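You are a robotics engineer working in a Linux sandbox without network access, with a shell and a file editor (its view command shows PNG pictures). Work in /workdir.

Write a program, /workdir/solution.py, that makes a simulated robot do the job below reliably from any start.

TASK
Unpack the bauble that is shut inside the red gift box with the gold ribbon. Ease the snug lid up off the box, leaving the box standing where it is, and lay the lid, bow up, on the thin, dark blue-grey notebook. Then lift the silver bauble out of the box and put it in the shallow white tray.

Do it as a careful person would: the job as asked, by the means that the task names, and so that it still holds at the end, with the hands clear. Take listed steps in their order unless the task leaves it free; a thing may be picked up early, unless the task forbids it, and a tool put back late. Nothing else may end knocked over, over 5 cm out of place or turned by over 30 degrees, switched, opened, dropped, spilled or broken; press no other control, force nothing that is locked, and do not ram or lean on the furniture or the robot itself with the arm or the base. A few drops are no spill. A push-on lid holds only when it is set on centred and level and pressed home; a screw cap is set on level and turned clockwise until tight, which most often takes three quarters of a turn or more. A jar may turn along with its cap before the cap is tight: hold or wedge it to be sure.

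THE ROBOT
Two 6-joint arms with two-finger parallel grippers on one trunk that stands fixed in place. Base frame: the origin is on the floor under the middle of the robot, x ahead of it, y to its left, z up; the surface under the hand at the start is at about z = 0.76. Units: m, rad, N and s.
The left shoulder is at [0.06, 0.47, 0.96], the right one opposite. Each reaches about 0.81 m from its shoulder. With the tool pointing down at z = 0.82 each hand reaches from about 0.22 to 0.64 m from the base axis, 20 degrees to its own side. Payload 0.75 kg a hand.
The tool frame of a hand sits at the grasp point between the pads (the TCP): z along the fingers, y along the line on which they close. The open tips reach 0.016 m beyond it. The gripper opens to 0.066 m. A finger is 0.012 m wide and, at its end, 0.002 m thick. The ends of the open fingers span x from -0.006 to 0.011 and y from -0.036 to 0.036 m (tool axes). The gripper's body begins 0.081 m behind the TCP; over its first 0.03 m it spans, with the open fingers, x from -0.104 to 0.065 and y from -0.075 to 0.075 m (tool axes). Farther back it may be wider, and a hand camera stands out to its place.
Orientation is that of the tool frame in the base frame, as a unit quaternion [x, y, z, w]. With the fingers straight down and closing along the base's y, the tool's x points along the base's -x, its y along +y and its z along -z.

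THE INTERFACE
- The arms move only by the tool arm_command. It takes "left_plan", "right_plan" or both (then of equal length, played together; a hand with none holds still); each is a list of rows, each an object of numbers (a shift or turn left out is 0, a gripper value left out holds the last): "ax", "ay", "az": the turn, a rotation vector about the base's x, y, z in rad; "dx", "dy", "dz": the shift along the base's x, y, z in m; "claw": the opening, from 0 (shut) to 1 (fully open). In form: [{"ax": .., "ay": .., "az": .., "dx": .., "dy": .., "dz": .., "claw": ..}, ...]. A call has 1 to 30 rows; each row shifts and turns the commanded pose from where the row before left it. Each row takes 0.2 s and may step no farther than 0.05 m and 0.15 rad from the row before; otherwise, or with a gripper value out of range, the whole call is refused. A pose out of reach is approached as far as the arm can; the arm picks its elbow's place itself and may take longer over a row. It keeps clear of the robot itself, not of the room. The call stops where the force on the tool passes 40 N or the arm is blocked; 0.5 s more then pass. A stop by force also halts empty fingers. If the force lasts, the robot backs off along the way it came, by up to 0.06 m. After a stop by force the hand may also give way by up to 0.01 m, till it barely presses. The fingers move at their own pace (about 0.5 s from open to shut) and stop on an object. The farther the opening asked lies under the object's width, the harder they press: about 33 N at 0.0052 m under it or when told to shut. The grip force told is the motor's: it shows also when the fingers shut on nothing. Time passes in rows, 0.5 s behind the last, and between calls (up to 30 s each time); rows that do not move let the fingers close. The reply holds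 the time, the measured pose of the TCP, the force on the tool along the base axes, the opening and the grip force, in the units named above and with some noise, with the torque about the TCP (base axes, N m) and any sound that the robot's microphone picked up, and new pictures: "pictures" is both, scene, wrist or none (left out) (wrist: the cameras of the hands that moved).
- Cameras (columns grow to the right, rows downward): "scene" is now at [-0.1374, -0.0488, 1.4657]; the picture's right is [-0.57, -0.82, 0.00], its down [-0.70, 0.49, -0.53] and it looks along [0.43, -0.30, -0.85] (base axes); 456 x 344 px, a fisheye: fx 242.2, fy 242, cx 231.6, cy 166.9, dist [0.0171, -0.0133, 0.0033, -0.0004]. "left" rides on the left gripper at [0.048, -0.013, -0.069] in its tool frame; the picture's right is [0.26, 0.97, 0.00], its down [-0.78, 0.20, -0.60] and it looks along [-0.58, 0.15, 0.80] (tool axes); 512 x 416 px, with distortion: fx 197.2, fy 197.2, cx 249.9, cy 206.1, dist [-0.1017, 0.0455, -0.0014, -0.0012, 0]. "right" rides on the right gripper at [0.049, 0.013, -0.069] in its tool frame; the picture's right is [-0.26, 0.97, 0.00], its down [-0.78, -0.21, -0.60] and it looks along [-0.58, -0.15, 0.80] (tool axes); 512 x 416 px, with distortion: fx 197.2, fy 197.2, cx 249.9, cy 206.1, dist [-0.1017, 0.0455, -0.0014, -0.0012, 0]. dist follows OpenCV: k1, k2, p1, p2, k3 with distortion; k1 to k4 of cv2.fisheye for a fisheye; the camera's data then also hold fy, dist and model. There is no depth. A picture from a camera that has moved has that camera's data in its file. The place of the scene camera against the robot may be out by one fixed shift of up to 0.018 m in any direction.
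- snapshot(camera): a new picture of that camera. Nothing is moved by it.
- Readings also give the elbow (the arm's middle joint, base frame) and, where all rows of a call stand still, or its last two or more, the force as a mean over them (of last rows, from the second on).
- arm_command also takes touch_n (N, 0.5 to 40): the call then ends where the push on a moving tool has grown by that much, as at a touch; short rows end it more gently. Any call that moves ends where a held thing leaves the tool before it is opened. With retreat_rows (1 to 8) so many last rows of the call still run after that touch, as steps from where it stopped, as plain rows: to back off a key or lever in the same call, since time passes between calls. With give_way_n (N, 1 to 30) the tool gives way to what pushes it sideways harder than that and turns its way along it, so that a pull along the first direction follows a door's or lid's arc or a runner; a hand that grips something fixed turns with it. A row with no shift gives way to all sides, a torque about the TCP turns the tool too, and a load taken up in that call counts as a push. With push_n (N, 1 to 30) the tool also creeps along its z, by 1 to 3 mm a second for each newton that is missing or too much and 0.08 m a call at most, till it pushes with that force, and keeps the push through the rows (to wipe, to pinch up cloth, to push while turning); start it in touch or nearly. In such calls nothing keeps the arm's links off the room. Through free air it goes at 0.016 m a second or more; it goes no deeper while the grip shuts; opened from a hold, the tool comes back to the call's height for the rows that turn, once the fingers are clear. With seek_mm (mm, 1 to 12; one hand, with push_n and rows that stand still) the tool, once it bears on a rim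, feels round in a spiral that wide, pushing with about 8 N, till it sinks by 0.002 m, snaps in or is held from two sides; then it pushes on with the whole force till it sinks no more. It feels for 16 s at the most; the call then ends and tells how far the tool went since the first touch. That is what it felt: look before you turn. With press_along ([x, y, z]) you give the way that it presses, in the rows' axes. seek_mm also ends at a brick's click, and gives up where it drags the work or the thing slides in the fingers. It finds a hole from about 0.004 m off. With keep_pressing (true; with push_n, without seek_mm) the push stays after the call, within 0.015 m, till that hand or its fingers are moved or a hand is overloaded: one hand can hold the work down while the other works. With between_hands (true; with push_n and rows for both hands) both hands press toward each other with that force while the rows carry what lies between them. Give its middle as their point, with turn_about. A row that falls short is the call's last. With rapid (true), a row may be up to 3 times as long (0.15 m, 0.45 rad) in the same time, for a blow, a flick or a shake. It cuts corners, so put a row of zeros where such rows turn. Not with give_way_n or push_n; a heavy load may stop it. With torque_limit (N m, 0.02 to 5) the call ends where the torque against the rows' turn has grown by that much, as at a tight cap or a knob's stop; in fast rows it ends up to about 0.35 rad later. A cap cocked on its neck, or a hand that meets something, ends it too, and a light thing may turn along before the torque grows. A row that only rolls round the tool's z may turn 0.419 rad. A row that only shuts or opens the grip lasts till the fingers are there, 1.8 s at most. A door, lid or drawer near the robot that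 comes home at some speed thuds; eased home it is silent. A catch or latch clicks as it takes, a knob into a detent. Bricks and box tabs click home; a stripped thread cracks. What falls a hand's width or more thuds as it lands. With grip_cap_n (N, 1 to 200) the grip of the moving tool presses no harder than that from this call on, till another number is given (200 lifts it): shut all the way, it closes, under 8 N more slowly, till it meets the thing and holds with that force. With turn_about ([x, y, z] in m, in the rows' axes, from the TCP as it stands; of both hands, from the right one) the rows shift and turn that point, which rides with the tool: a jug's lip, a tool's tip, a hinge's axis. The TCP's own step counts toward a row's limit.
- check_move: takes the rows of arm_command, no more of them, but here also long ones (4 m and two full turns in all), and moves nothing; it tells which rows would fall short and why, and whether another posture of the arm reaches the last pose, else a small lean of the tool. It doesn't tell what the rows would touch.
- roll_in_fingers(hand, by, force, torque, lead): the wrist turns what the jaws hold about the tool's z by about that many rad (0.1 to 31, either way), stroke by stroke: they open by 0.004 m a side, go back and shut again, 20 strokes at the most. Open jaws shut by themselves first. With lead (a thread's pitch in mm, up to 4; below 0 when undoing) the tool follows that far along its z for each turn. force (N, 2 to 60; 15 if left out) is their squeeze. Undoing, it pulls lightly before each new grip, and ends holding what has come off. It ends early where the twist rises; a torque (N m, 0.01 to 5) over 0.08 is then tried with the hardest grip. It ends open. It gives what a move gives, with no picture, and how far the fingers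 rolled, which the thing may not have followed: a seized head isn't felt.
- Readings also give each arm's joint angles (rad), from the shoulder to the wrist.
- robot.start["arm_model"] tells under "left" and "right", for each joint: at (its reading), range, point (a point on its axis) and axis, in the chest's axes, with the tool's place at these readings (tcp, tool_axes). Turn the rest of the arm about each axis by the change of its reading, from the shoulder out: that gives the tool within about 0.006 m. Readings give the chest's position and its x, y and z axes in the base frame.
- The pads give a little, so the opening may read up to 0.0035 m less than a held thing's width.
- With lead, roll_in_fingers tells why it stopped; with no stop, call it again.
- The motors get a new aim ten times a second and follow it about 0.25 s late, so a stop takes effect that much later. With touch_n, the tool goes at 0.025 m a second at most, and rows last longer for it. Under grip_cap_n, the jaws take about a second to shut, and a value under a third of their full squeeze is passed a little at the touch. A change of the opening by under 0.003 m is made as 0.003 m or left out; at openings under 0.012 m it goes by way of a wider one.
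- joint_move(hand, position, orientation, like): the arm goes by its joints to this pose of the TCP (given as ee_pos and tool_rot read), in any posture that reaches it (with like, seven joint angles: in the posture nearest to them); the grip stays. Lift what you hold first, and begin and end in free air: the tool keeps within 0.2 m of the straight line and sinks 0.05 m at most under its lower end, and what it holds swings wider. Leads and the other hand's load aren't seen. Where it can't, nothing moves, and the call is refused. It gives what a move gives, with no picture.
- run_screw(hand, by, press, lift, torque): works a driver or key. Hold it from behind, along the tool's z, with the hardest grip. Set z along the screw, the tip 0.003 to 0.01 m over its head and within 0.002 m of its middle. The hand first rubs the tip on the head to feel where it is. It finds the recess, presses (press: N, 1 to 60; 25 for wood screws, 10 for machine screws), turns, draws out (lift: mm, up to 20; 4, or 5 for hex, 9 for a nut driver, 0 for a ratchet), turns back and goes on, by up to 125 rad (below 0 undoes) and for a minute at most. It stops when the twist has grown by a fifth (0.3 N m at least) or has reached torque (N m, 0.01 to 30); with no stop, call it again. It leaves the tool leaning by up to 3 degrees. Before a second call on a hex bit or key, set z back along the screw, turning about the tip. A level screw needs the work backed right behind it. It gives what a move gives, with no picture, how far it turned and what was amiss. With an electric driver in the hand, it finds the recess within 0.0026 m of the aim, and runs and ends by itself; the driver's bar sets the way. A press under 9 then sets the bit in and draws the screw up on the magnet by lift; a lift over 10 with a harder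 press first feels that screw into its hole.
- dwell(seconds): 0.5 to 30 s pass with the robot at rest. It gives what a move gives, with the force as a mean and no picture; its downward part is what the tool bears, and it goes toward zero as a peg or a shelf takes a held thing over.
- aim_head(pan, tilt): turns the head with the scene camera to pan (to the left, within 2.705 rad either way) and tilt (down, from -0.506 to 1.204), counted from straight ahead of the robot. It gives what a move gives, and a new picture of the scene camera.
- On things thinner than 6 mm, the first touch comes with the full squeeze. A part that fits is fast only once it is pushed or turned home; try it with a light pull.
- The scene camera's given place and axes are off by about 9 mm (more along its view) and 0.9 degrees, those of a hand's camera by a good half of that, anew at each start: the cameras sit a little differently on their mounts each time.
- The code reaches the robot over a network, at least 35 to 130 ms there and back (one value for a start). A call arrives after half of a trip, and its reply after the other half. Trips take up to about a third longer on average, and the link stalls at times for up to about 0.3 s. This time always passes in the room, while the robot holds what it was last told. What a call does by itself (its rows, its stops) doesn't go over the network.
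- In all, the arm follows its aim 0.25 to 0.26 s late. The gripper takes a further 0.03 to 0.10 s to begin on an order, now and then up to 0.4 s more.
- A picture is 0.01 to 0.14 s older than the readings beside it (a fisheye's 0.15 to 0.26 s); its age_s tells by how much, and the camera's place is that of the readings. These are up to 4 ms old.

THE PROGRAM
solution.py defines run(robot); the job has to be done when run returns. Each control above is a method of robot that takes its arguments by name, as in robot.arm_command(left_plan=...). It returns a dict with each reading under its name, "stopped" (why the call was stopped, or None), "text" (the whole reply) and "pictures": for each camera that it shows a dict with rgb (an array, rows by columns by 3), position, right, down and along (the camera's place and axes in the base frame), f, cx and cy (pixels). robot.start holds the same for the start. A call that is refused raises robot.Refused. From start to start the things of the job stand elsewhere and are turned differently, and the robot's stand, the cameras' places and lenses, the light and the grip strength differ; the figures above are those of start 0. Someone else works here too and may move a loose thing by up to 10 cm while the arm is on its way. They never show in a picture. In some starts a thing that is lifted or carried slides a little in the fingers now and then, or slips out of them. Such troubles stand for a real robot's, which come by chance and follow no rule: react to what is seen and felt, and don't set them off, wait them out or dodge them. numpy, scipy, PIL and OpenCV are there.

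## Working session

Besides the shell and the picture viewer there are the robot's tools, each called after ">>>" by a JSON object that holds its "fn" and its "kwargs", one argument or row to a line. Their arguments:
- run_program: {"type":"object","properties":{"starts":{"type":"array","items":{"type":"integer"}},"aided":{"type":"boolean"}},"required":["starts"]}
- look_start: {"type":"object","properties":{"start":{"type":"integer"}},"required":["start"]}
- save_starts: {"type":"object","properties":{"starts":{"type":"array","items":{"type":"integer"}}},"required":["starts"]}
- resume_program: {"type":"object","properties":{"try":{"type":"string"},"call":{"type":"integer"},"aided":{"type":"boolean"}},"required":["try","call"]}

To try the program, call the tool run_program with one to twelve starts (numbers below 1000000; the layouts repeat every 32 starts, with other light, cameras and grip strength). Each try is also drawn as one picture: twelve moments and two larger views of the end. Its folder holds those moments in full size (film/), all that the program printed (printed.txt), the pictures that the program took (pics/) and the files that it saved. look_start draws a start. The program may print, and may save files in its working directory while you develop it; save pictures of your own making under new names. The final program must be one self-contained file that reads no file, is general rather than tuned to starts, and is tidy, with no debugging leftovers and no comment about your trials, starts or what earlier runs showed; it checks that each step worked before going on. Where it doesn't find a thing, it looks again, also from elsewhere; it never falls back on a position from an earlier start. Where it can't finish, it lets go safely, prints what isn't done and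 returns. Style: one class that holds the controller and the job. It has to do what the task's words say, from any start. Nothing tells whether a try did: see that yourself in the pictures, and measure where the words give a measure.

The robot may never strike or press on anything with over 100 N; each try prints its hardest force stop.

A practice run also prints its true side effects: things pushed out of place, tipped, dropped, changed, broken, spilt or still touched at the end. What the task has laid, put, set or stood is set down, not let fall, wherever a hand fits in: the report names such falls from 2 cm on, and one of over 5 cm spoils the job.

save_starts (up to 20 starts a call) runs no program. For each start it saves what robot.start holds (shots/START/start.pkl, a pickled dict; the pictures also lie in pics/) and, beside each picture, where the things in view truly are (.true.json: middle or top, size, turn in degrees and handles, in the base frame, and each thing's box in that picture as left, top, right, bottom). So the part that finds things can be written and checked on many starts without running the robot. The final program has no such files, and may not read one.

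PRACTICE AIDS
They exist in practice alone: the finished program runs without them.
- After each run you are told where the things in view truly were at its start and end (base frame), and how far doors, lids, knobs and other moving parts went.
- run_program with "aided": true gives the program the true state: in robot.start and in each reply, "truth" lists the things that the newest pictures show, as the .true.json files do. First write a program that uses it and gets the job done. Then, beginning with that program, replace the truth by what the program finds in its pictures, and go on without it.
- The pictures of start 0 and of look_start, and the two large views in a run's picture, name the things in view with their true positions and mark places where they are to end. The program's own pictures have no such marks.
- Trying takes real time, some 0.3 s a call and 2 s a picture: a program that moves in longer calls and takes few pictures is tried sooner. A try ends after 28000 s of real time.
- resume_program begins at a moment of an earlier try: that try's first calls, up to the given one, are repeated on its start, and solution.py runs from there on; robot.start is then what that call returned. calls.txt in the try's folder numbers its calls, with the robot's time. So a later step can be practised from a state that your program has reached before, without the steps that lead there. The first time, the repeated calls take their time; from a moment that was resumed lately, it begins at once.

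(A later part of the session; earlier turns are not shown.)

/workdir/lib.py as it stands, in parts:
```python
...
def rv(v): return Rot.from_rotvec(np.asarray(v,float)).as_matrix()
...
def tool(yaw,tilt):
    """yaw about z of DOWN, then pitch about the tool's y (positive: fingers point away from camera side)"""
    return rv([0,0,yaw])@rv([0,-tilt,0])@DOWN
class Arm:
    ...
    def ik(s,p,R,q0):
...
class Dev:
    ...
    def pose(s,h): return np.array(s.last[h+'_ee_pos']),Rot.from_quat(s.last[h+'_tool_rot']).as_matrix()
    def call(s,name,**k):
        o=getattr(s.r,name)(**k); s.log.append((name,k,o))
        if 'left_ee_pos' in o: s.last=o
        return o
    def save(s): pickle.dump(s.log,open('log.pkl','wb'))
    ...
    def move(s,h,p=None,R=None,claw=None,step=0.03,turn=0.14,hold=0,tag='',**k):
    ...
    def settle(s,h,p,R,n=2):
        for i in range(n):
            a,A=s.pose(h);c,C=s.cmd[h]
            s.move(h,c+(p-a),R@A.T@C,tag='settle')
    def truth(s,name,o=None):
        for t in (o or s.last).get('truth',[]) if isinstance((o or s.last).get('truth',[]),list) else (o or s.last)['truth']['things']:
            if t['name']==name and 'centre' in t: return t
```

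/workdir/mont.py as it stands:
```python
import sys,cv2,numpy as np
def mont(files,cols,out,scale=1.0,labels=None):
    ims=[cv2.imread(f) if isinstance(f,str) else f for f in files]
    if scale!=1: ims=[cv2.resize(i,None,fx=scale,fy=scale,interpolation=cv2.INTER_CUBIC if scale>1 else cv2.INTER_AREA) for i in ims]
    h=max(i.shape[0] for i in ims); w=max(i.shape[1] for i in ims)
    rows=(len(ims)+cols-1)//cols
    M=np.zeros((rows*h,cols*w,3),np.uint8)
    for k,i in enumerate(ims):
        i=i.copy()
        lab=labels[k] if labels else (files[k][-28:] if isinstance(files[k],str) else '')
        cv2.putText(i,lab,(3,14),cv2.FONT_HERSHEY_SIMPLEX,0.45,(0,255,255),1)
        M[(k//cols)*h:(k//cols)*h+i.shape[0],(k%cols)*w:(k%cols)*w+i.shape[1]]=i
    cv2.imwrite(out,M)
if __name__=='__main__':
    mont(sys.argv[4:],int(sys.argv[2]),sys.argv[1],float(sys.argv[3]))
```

>>> {"fn": "resume_program", "kwargs": {
  "try": "005_start1",
  "call": 11,
  "aided": true
}}

```text
start 1: the program ran to its end; ended at 30 s after 16 calls; force stops 0; side effects: gift box lid is still touched; picture: runs/007_start1/film.png
truly, at the start (base frame, m): box lid middle [0.38, -0.028, 0.857], turned -90.0 degrees; notebook middle [0.352, 0.243, 0.766], turned -47.0 degrees; weighing tray top [0.349, -0.375, 0.764], turned -159.0 degrees; gift box middle [0.38, -0.028, 0.808], turned -90.0 degrees; weighing tray middle [0.349, -0.375, 0.77], turned -159.0 degrees; wooden oval middle [0.52, -0.268, 0.761], turned -80.0 degrees; wooden oval middle [0.575, -0.263, 0.761], turned -40.0 degrees
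truly, at the end (base frame, m): box lid middle [0.378, -0.031, 0.901], turned -95.0 degrees; notebook middle [0.352, 0.243, 0.766], turned -47.0 degrees; weighing tray top [0.349, -0.375, 0.764], turned -159.0 degrees; gift box middle [0.376, -0.029, 0.808], turned -95.0 degrees; weighing tray middle [0.349, -0.375, 0.77], turned -159.0 degrees; wooden oval middle [0.52, -0.268, 0.761], turned -80.0 degrees; wooden oval middle [0.575, -0.263, 0.761], turned -40.0 degrees; wooden umbrella middle [0.561, -0.399, 0.761], turned -82.0 degrees; wooden raindrop middle [0.68, -0.308, 0.761], turned -50.0 degrees; craft kit in cellophane middle [0.77, 0.027, 0.785], turned -120.0 degrees; craft kit in cellophane middle [0.802, -0.043, 0.776], turned -121.0 degrees; sanding block middle [0.55, -0.638, 0.775], turned -20.0 degrees
8] -95.0 0
  7  t=22.9 left p=[ 0.379  -0.0233  0.8916] err=[ -0.5   1.2 -20.4] rerr=[ 1.5  1.  -0.2] F=[0.9, -1.4, -6.3] T=[-0.33, -0.17, 0.14] w=0.0154 g=24.9 stop=None
      box lid [0.377, -0.029, 0.871] -95.0 1      gift box [0.376, -0.029, 0.808] -95.0 0
  8  t=23.9 left p=[ 0.3794 -0.0238  0.9173] err=[ -0.1   0.7 -24.7] rerr=[ 1.7  1.1 -0. ] F=[-0.5, 1.0, -8.7] T=[-0.29, -0.17, 0.13] w=0.0154 g=25.4 stop=None
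      box lid [0.378, -0.03, 0.897] -95.0 2      gift box [0.376, -0.029, 0.808] -95.0 0
  9  t=24.8 left p=[ 0.3801 -0.0239  0.9183] err=[  0.6   0.6 -23.7] rerr=[ 1.7  1.  -0.2] F=[0.6, 0.5, -8.5] T=[-0.28, -0.17, 0.12] w=0.0154 g=25.0 stop=None
      box lid [0.378, -0.03, 0.898] -95.0 2      gift box [0.376, -0.029, 0.808] -95.0 0
 10  t=25.6 left p=[ 0.3801 -0.024   0.9188] err=[  0.6   0.5 -23.2] rerr=[ 1.6  0.9 -0.1] F=[1.1, -0.6, -8.8] T=[-0.29, -0.18, 0.09] w=0.0154 g=24.4 stop=None
      box lid [0.378, -0.03, 0.898] -95.0 1      gift box [0.376, -0.029, 0.808] -95.0 0
 11  t=26.4 left p=[ 0.3798 -0.0243  0.9193] err=[  0.3   0.2 -22.7] rerr=[ 1.6  0.9 -0.1] F=[0.9, -1.9, -7.4] T=[-0.32, -0.17, 0.1] w=0.0154 g=25.2 stop=None
      box lid [0.378, -0.031, 0.899] -95.0 1      gift box [0.376, -0.029, 0.808] -95.0 0
 12  t=27.2 left p=[ 0.3798 -0.0244  0.9198] err=[  0.3   0.1 -22.2] rerr=[ 1.5  1.  -0.1] F=[1.7, -0.9, -6.8] T=[-0.29, -0.16, 0.12] w=0.0154 g=25.2 stop=None
      box lid [0.378, -0.031, 0.899] -95.0 1      gift box [0.376, -0.029, 0.808] -95.0 0
 13  t=28.0 left p=[ 0.38   -0.0245  0.9203] err=[  0.5   0.  -21.7] rerr=[ 1.5  0.8 -0. ] F=[1.8, -2.2, -7.5] T=[-0.32, -0.14, 0.08] w=0.0154 g=24.9 stop=None
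      box lid [0.378, -0.031, 0.9] -95.0 1      gift box [0.376, -0.029, 0.808] -95.0 0
 14  t=28.8 left p=[ 0.3801 -0.0246  0.9207] err=[  0.6  -0.1 -21.3] rerr=[ 1.4  0.9 -0.1] F=[1.9, -3.2, -6.9] T=[-0.25, -0.16, 0.07] w=0.0154 g=25.0 stop=None
      box lid [0.378, -0.031, 0.9] -95.0 1      gift box [0.376, -0.029, 0.808] -95.0 0
 15  t=29.6 left p=[ 0.3801 -0.0247  0.921 ] err=[  0.6  -0.2 -21. ] rerr=[ 1.4  0.9 -0.1] F=[2.7, -4.2, -6.2] T=[-0.27, -0.12, 0.12] w=0.0154 g=24.7 stop=None
      box lid [0.378, -0.031, 0.9] -95.0 1      gift box [0.376, -0.029, 0.808] -95.0 0
 16  t=30.4 left p=[ 0.3801 -0.0248  0.9214] err=[  0.6  -0.3 -20.6] rerr=[ 1.4  0.9 -0.1] F=[2.6, -3.9, -6.3] T=[-0.21, -0.13, 0.09] w=0.0154 g=24.9 stop=None
      box lid [0.378, -0.031, 0.901] -95.0 1      gift box [0.376, -0.029, 0.808] -95.0 0
```

```bash
cd /workdir; cut -c1-120 runs/007_start1/printed.txt | paste - - | sed 's/err=.*F=/F=/' | cut -c1-200
```

```text
  1  t=17.6 left p=[ 0.3792 -0.0232  0.8817] F=[-5.2, 5.0, -6.5] T=[-0.34,	      box lid [0.377, -0.03, 0.861] -95.0 1      gift box [0.377, -0.03, 0.808] -95.0 0
  2  t=18.9 left p=[ 0.3784 -0.0219  0.8881] F=[0.2, 0.4, -9.0] T=[-0.28, 	      box lid [0.376, -0.028, 0.867] -95.0 2      gift box [0.376, -0.028, 0.808] -95.0 0
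  3  t=19.7 left p=[ 0.3788 -0.0227  0.89  ] F=[-1.0, 1.1, -8.8] T=[-0.33,	      box lid [0.377, -0.029, 0.869] -95.0 1      gift box [0.376, -0.028, 0.808] -95.0 0
  4  t=20.5 left p=[ 0.3789 -0.0228  0.8905] F=[0.1, -0.1, -8.8] T=[-0.29,	      box lid [0.377, -0.029, 0.87] -95.0 1      gift box [0.376, -0.028, 0.808] -95.0 0
  5  t=21.3 left p=[ 0.3787 -0.0228  0.8908] F=[0.3, -0.6, -7.6] T=[-0.3, 	      box lid [0.377, -0.029, 0.87] -95.0 1      gift box [0.376, -0.028, 0.808] -95.0 0
  6  t=22.1 left p=[ 0.3788 -0.023   0.8912] F=[0.7, -0.3, -7.7] T=[-0.28,	      box lid [0.377, -0.029, 0.871] -95.0 1      gift box [0.376, -0.029, 0.808] -95.0 0
  7  t=22.9 left p=[ 0.379  -0.0233  0.8916] F=[0.9, -1.4, -6.3] T=[-0.33,	      box lid [0.377, -0.029, 0.871] -95.0 1      gift box [0.376, -0.029, 0.808] -95.0 0
  8  t=23.9 left p=[ 0.3794 -0.0238  0.9173] F=[-0.5, 1.0, -8.7] T=[-0.29,	      box lid [0.378, -0.03, 0.897] -95.0 2      gift box [0.376, -0.029, 0.808] -95.0 0
  9  t=24.8 left p=[ 0.3801 -0.0239  0.9183] F=[0.6, 0.5, -8.5] T=[-0.28, 	      box lid [0.378, -0.03, 0.898] -95.0 2      gift box [0.376, -0.029, 0.808] -95.0 0
 10  t=25.6 left p=[ 0.3801 -0.024   0.9188] F=[1.1, -0.6, -8.8] T=[-0.29,	      box lid [0.378, -0.03, 0.898] -95.0 1      gift box [0.376, -0.029, 0.808] -95.0 0
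 11  t=26.4 left p=[ 0.3798 -0.0243  0.9193] F=[0.9, -1.9, -7.4] T=[-0.32,	      box lid [0.378, -0.031, 0.899] -95.0 1      gift box [0.376, -0.029, 0.808] -95.0 0
 12  t=27.2 left p=[ 0.3798 -0.0244  0.9198] F=[1.7, -0.9, -6.8] T=[-0.29,	      box lid [0.378, -0.031, 0.899] -95.0 1      gift box [0.376, -0.029, 0.808] -95.0 0
 13  t=28.0 left p=[ 0.38   -0.0245  0.9203] F=[1.8, -2.2, -7.5] T=[-0.32,	      box lid [0.378, -0.031, 0.9] -95.0 1      gift box [0.376, -0.029, 0.808] -95.0 0
 14  t=28.8 left p=[ 0.3801 -0.0246  0.9207] F=[1.9, -3.2, -6.9] T=[-0.25,	      box lid [0.378, -0.031, 0.9] -95.0 1      gift box [0.376, -0.029, 0.808] -95.0 0
 15  t=29.6 left p=[ 0.3801 -0.0247  0.921 ] F=[2.7, -4.2, -6.2] T=[-0.27,	      box lid [0.378, -0.031, 0.9] -95.0 1      gift box [0.376, -0.029, 0.808] -95.0 0
 16  t=30.4 left p=[ 0.3801 -0.0248  0.9214] F=[2.6, -3.9, -6.3] T=[-0.21,	      box lid [0.378, -0.031, 0.901] -95.0 1      gift box [0.376, -0.029, 0.808] -95.0 0
```

```bash
cd /workdir; python3 - <<'E'
import pickle
for r in ('005','006','007'):
    L=pickle.load(open(f'runs/{r}_start1/log.pkl','rb'))
    ks=set()
    for n,k,o in L:
        for l in o['text'].split('\n'):
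            if not l.startswith(('left_','right_','t:','chest','head','left joints','right joints')): ks.add(l[:150])
    print(r,ks)
E
cat > vis.py <<'E'
from lib import *
def rays(pic,uv):
    uv=np.asarray(uv,float).reshape(-1,1,2)
    K=np.array([[pic['f'],0,pic['cx']],[0,pic.get('fy',pic['f']),pic['cy']],[0,0,1]])
    if pic['model']=='fisheye': n=cv2.fisheye.undistortPoints(uv,K,np.array(pic['dist'],float))
    else: n=cv2.undistortPointsIter(uv,K,np.array(pic['dist'],float),None,None,(3,50,1e-9))
    d=np.c_[n.reshape(-1,2),np.ones(len(n))]
    return d/np.linalg.norm(d,axis=1)[:,None]
def camR(pic): return Rot.from_matrix(np.c_[pic['right'],pic['down'],pic['along']]).as_matrix()
E
python3 - <<'E'
import cv2
im=cv2.imread('/workdir/runs/006_start1/pics/055_right.png')
c=im[10:290,100:380]
c=cv2.resize(c,None,fx=4,fy=4,interpolation=cv2.INTER_CUBIC)
cv2.imwrite('/workdir/v/a.png',c)
E
```

```text
005 {'taken'}
006 set()
007 set()
```

View /workdir/v/a.png

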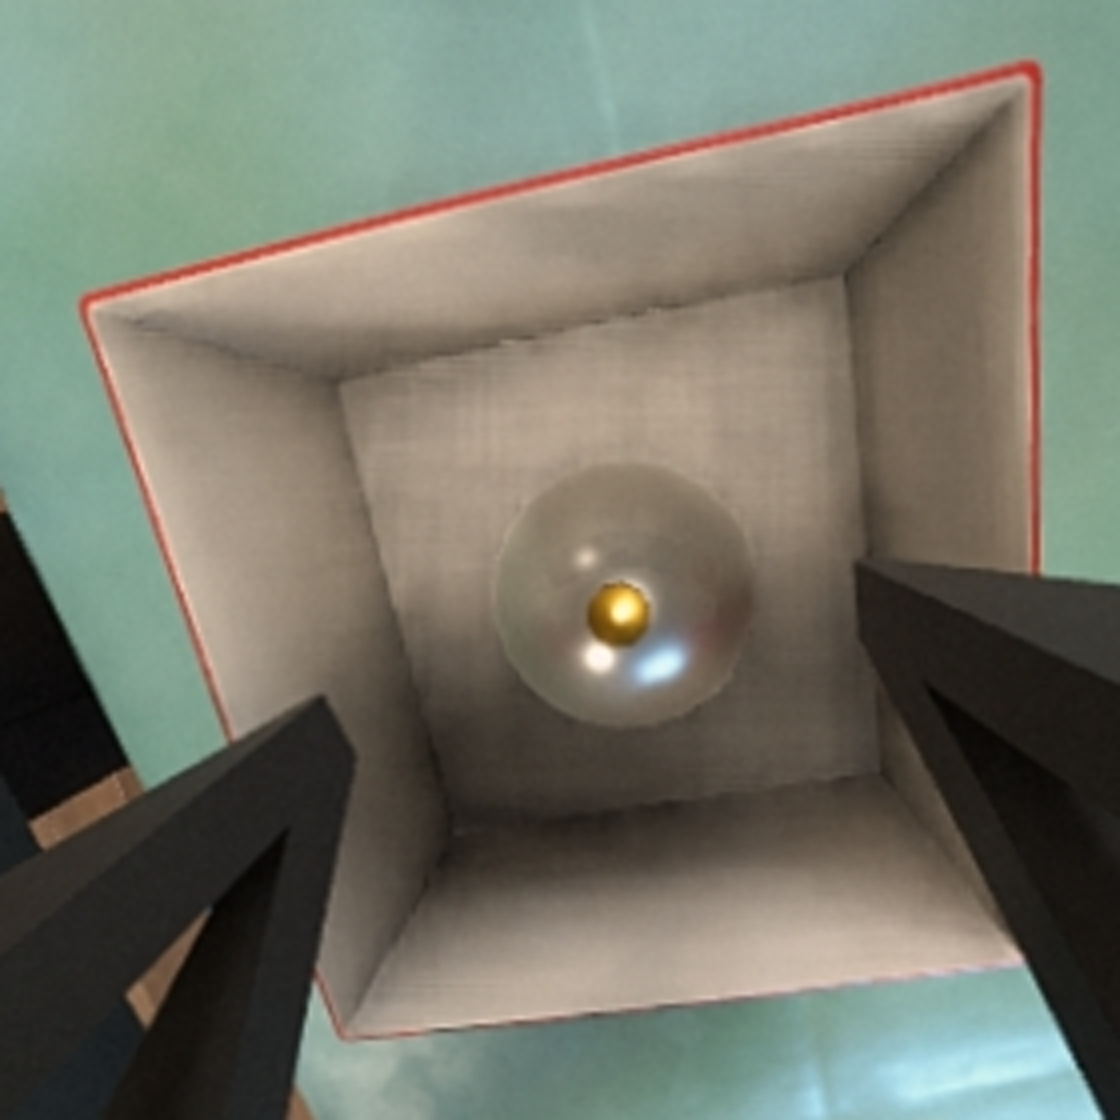

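```bash
cd /workdir; cat > t3.py <<'E'
from vis import *
from scipy.optimize import least_squares
L=pickle.load(open('runs/006_start1/log.pkl','rb'))
o=L[18][2];pic=o['pictures']['right']
f=lambda p:(np.array(p,float)+0.5)/4-0.5+[100,10]
uv=f([(78,297),(1043,59),(341,1043),(340,380),(845,275),(452,832),(880,776)])
r=rays(pic,uv);C=camR(pic);P=pic['position']
Y=rv([0,0,np.radians(-5)]);c=np.array([.376,-.029,0])
a=.0655;b=.0635
X=np.array([[-a,a,.857],[a,a,.857],[-a,-a,.857],[-b,b,.763],[b,b,.763],[-b,-b,.763],[b,-b,.763]])
for nm,XX in (('a',X),('b',X*[-1,1,1])):
    XX=XX@Y.T+c
    def res(x):
        d=(XX-P-x[:3])@(rv(x[3:])@C);d/=np.linalg.norm(d,axis=1)[:,None]
        return (d-r).ravel()*197
    s=least_squares(res,np.zeros(6));print(nm,s.cost,s.x[:3],np.degrees(s.x[3:]))
    if s.cost<20:
        P2=P+s.x[:3];C2=rv(s.x[3:])@C
        e=rays(pic,f([(497,597),(756,595),(628,463),(626,727),(587,614),(651,614)]))
        cen=e[:4].mean(0);cen/=np.linalg.norm(cen);ang=np.arccos(e[:4]@cen).mean()
        d=C2@cen;t=(0.794-P2[2])/d[2];print(P2+t*d,'radius',t*np.sin(ang))
        cen=e[4:].mean(0);cen/=np.linalg.norm(cen);ang=np.arccos(e[4:]@cen).mean()
        d=C2@cen;t=(0.826-P2[2])/d[2];print(P2+t*d,'radius',t*np.sin(ang))
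E
python3 t3.py
```

```text
a 0.9381490634104639 [-0.0018  0.0001 -0.0005] [-0.8996 -0.9033 -1.285 ]
[ 0.3773 -0.0277  0.794 ] radius 0.029359318436261946
[ 0.3771 -0.0264  0.826 ] radius 0.006088554713405131
b 5177.582378615299 [ 0.0677  0.0382 -0.3439] [ 12.3608 149.6833  20.4772]
```

```bash
cd /workdir; cat > e5.py <<'E'
def run(robot):
    D=Dev(robot)
    def tr(o=None):
        for t in (o or D.last)['truth']:
            if any(w in t['name'] for w in ('gift box','bauble')): print('     ',t['name'],t.get('centre'),t.get('yaw'),t.get('tilt'),end='')
        print()
    try:
        b=np.array(D.truth('bauble')['centre']); ty=np.array(D.truth('weighing tray')['centre'])
        R=tool(np.radians(40),0.0)
        D.move('left',[0.36,0.20,1.0]);D.move('left',[0.36,0.20,1.0],tool(0,0));D.move('left',[0.36,0.12,0.96],tool(-np.pi/2,0.7))
        D.settle('right',[0.376,-0.06,0.93],tool(np.pi/2,0),1)
        D.move('right',pictures='both');D.call('snapshot',camera='left')
        D.move('right',R=D.cmd['right'][1]@rv([0,0,np.pi/2]));D.call('snapshot',camera='left')
        D.settle('right',b+[0,0,0.09],R,2)
        D.move('right',pictures='wrist');tr()
        for z in (0.06,0.04,0.02,0.008):
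            a,_=D.pose('right')
            D.move('right',D.cmd['right'][0]+(b+[0,0,z]-a),step=0.004,pictures='wrist');tr()
        D.call('snapshot',camera='left')
        D.move('right',claw=0.0,hold=6,grip_cap_n=10,pictures='wrist');tr()
        D.move('right',D.cmd['right'][0]+[0,0,0.04],step=0.005,pictures='wrist');tr()
        D.move('right',D.cmd['right'][0]+[0,0,0.10],step=0.01,pictures='both');tr()
        D.call('snapshot',camera='left')
    finally: D.save()
E
cat lib.py e5.py > solution.py
```

```text
(no output)
```

>>> {"fn": "resume_program", "kwargs": {
  "try": "006_start1",
  "call": 40,
  "aided": true
}}

```text
start 1: the program ran to its end; ended at 104 s after 20 calls; force stops 0; side effects: bauble is still touched; picture: runs/008_start1/film.png
truly, at the start (base frame, m): box lid middle [0.38, -0.028, 0.857], turned -90.0 degrees; notebook middle [0.352, 0.243, 0.766], turned -47.0 degrees; weighing tray top [0.349, -0.375, 0.764], turned -159.0 degrees; gift box middle [0.38, -0.028, 0.808], turned -90.0 degrees; weighing tray middle [0.349, -0.375, 0.77], turned -159.0 degrees; wooden oval middle [0.52, -0.268, 0.761], turned -80.0 degrees; wooden oval middle [0.575, -0.263, 0.761], turned -40.0 degrees
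truly, at the end (base frame, m): box lid middle [0.352, 0.238, 0.798], turned -96.0 degrees; notebook middle [0.352, 0.243, 0.766], turned -47.0 degrees; bauble middle [0.377, -0.03, 0.906], turned -94.0 degrees; weighing tray top [0.349, -0.375, 0.764], turned -159.0 degrees; gift box middle [0.376, -0.03, 0.808], turned -95.0 degrees; wooden oval middle [0.52, -0.268, 0.761], turned -80.0 degrees; wooden oval middle [0.575, -0.263, 0.761], turned -40.0 degrees; weighing tray middle [0.349, -0.375, 0.77], turned -159.0 degrees; craft kit in cellophane middle [0.77, 0.027, 0.785], turned -120.0 degrees; craft kit in cellophane middle [0.802, -0.043, 0.776], turned -121.0 degrees; wooden umbrella middle [0.561, -0.399, 0.761], turned -82.0 degrees; wooden raindrop middle [0.68, -0.308, 0.761], turned -50.0 degrees
3.9] T=[0.37, -0.18, -0.06] w=0.0661 g=0.1 stop=None
  7  t=85.5 right p=[ 0.3756 -0.0604  0.9294] err=[-0.2  1.2 -0.7] rerr=[-0.9 -0.5  0.5] F=[-13.5, -17.1, -3.6] T=[0.31, -0.26, -0.02] w=0.0661 g=0.1 stop=None
  9 settle t=87.2 right p=[ 0.3756 -0.0309  0.8835] err=[-1.6 -1.7 -1.2] rerr=[-0.6 -0.3 -0.3] F=[-12.2, -17.9, -1.4] T=[-0.1, -0.02, -0.03] w=0.0661 g=0.1 stop=None
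 10 settle t=88.0 right p=[ 0.3772 -0.0275  0.8833] err=[-1.4 -1.2 -1.9] rerr=[-0.3  0.1 -0.2] F=[-12.3, -16.1, 0.6] T=[-0.29, 0.21, -0.02] w=0.0661 g=0.1 stop=None
 11  t=88.8 right p=[ 0.3771 -0.027   0.8832] err=[-1.5 -0.7 -2. ] rerr=[-0.4 -0.1 -0. ] F=[-6.7, -9.7, 1.6] T=[-0.25, 0.35, -0.03] w=0.0661 g=0.1 stop=None
      bauble [0.377, -0.028, 0.794] -93.0 2      gift box [0.376, -0.029, 0.808] -95.0 0
 12  t=91.0 right p=[ 0.3785 -0.025   0.8591] err=[-0.   2.3  3.1] rerr=[ 0.1 -0.5  0.1] F=[2.0, 2.3, 5.7] T=[-0.27, 0.33, -0.09] w=0.0661 g=0.0 stop=None
      bauble [0.377, -0.028, 0.794] -93.0 2      gift box [0.376, -0.029, 0.808] -95.0 0
 13  t=93.0 right p=[ 0.3766 -0.0275  0.8345] err=[-0.4  2.8  3.6] rerr=[ 0.1 -0.5  0.1] F=[1.8, 2.7, 5.4] T=[-0.26, 0.33, -0.04] w=0.0661 g=0.0 stop=None
      bauble [0.377, -0.028, 0.794] -93.0 2      gift box [0.376, -0.029, 0.808] -95.0 0
 14  t=94.8 right p=[ 0.3766 -0.0275  0.8141] err=[-0.8  3.3  3.7] rerr=[ 0.2 -0.6  0.1] F=[1.7, 3.2, 5.7] T=[-0.28, 0.31, -0.06] w=0.0661 g=0.0 stop=None
      bauble [0.377, -0.028, 0.794] -93.0 2      gift box [0.376, -0.029, 0.808] -95.0 0
 15  t=96.2 right p=[ 0.3773 -0.0287  0.8016] err=[-0.5  2.6  3.3] rerr=[ 0.1 -0.5  0.1] F=[0.6, 2.3, 5.0] T=[-0.3, 0.31, -0.05] w=0.0661 g=0.0 stop=None
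      bauble [0.377, -0.028, 0.794] -93.0 2      gift box [0.376, -0.029, 0.808] -95.0 0
 17  t=98.9 right p=[ 0.3776 -0.0287  0.8003] err=[-0.2  2.6  2. ] rerr=[ 0.3 -0.6  0.1] F=[2.7, 5.7, 7.6] T=[-0.26, 0.29, -0.03] w=0.0588 g=8.3 stop=None
      bauble [0.378, -0.028, 0.794] -93.0 2      gift box [0.376, -0.029, 0.808] -95.0 0
 18  t=101.3 right p=[ 0.373  -0.0356  0.8125] err=[ -4.8  -4.3 -25.8] rerr=[-2.1  1.1  0.1] F=[0.7, 0.0, -8.6] T=[0.34, -0.2, -0.07] w=0.0588 g=8.7 stop=None
      bauble [0.373, -0.035, 0.806] -93.0 2      gift box [0.376, -0.03, 0.808] -95.0 0
 19  t=103.9 right p=[ 0.3768 -0.0311  0.9126] err=[ -1.    0.2 -25.7] rerr=[-2.  1. -0.] F=[1.4, 2.3, -7.8] T=[0.35, -0.21, -0.02] w=0.0588 g=8.9 stop=None
      bauble [0.377, -0.03, 0.906] -94.0 3      gift box [0.376, -0.03, 0.808] -95.0 0
```

```bash
cd /workdir; ls runs/008_start1/pics/*.png | xargs -n1 basename | tr '\n' ' '; python3 - <<'E'
import cv2,glob
from mont import mont
P='runs/008_start1/pics/'
Ls=sorted(glob.glob(P+'*left.png'));Rs=sorted(glob.glob(P+'*right.png'))
r=lambda f:cv2.resize(cv2.imread(f)[::-1,::-1][60:268,130:386],None,fx=2,fy=2,interpolation=cv2.INTER_CUBIC)
mont([r(f) for f in Ls[-4:-1]]+[Rs[-4],Rs[-3],Rs[-1]],3,'v/a.png',1.1)
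E
```

```text
054_right.png 054_scene.png 060_right.png 060_scene.png 061_left.png 063_left.png 067_right.png 068_right.png 069_right.png 070_right.png 072_right.png 073_left.png 074_right.png 075_right.png 077_right.png 077_scene.png 078_left.png 
```

View /workdir/v/a.png

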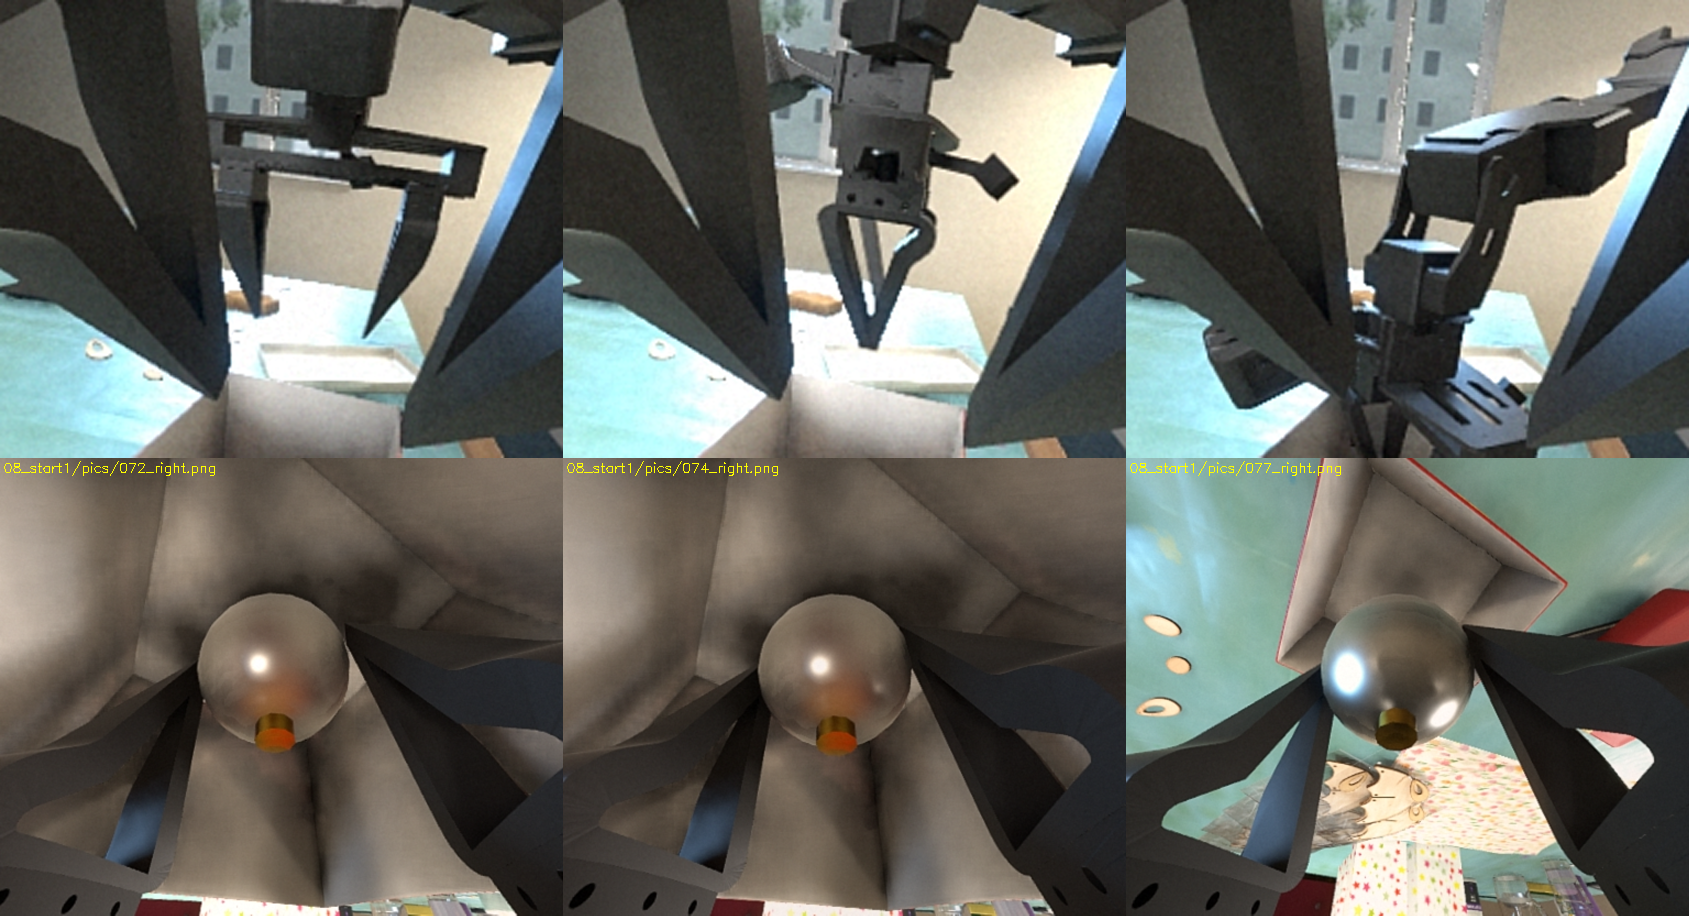

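```bash
cd /workdir; cat > e6.py <<'E'
def run(robot):
    D=Dev(robot)
    S=robot.start
    arms={h:Arm(S['arm_model'][h],np.array(S['chest position'])) for h in('left','right')}
    def q(h): return np.array(D.last[h+'_joint angles'])[[0,1,3,4,5,6]]
    known={}
    def T(n):
        for t in D.last['truth']:
            if 'centre' in t: known[t['name']]=t
        return np.array(known[n]['centre']),np.radians(known[n]['yaw'])
    def tr():
        for t in D.last['truth']:
            if 'centre' in t and t['name'] in ('box lid','gift box','bauble','notebook','weighing tray'): print('  ',t['name'][-4:],t['centre'],t['yaw'],t['tilt'],end='')
        print()
    def ok(h,p,R,q0=None):
        qq,e=arms[h].ik(p,R,q(h) if q0 is None else q0); return e<5e-4 and qq[2]>0.45
    def go(h,p,R=None,**k):
        a,A=D.pose(h);c,C=D.cmd[h]
        return D.move(h,c+(np.array(p)-a),None if R is None else R@A.T@C,**k)
    def down(h,z0,**k):
        go(h,z0,step=0.008)
        for i in range(12):
            z=D.pose(h)[0][2]
            D.move(h,D.cmd[h][0]-[0,0,0.005],step=0.0025,tag='down');tr()
            if z-D.pose(h)[0][2]<0.0015: break
    try:
        D.call('aim_head',pan=0.0,tilt=0.9);tr()
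        D.move('right',[0.36,-0.42,1.06],pictures='wrist')
        c,y=T('box lid');k=np.r_[c[:2],0.873]
        for th in np.radians([30,35,40,45,50,55]):
            R=tool(y+np.pi,-th)
            if ok('left',k+[0,0,0.075],R,[.9,.5,1.1,.3,1.1,2.3]): break
        print('tilt',np.degrees(th))
        D.move('left',[0.33,0.22,1.06],tool(np.pi/2,-0.3),pictures='both');tr()
        D.move('left',k+[0,0.06,0.12],R,pictures='both');tr()
        for d in (0.07,0.04,0.02,0.008,0.0):
            c,y=T('box lid');k=np.r_[c[:2],0.873];R=tool(y+np.pi,-th);g=k-0.008*R[:,2]
            go('left',g+[0,0,d],R,step=0.01,claw=0.7 if d<0.03 else 1.0,pictures='wrist' if d in(0.07,0.04,0.008) else 'none');tr()
        D.move('left',claw=0.0,hold=3,pictures='both');tr()
        z0=D.pose('left')[0][2]
        for i in range(12):
            D.move('left',D.cmd['left'][0]+[0,0,0.01],step=0.002,tag='up');tr()
            if D.pose('left')[0][2]>z0+0.045: break
        D.move('left',pictures='both')
        n,ny=T('notebook');dy=(ny-y+np.pi/4)%(np.pi/2)-np.pi/4
        p=D.pose('left')[0]
        go('left',[n[0],n[1],p[2]],step=0.02,pictures='both');tr()
        R=rv([0,0,dy])@R;off=rv([0,0,dy])@(g-k)
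        n,ny=T('notebook')
        go('left',np.r_[n[:2],0.773+0.042+0.03]+off,R,step=0.015,pictures='both');tr()
        n,ny=T('notebook')
        down('left',np.r_[n[:2],0.773+0.042+0.008]+off)
        D.move('left',claw=0.6,hold=2,pictures='wrist');tr()
        D.move('left',D.cmd['left'][0]+[0,0,0.12],step=0.02,claw=1.0,pictures='wrist');tr()
        D.move('left',[0.33,0.42,1.06],pictures='scene');tr()
        b,by=T('gift box');b[2]=0.794
        for th in np.radians([0,5,10,15,20]):
            R=tool(by+np.pi*0.75,th)
            if ok('right',b-0.12*R[:,2],R) and ok('right',b,R): break
        print('tilt',np.degrees(th))
        D.move('right',b-0.17*R[:,2]-[0.02,0.02,0],R,pictures='both');tr()
        for d in (0.12,0.09,0.06,0.04,0.02,0.008):
            b,_=T('bauble')
            go('right',b-d*R[:,2],R,step=0.006,pictures='wrist' if d in(0.12,0.09,0.06,0.04,0.008) else 'none');tr()
        D.move('right',claw=0.0,hold=6,grip_cap_n=14,pictures='wrist');tr()
        D.move('right',D.cmd['right'][0]-0.14*R[:,2],step=0.008,pictures='both');tr()
        t,_=T('weighing tray');az=np.arctan2(t[1]+0.47,t[0]-0.06);R=tool(az,0)
        go('right',[t[0],t[1],0.91],R,step=0.02,pictures='both');tr()
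        t,_=T('weighing tray')
        go('right',[t[0],t[1],0.84],R,step=0.015,pictures='both');tr()
        t,_=T('weighing tray')
        down('right',[t[0],t[1],0.812])
        D.move('right',claw=1.0,hold=2,pictures='wrist');tr()
        D.move('right',D.cmd['right'][0]+[0,0,0.12],step=0.008,pictures='both');tr()
        D.move('right',D.cmd['right'][0]+[0,0,0.12],pictures='both');tr()
    finally: D.save()
E
cat lib.py e6.py > solution.py
```

```text
(no output)
```

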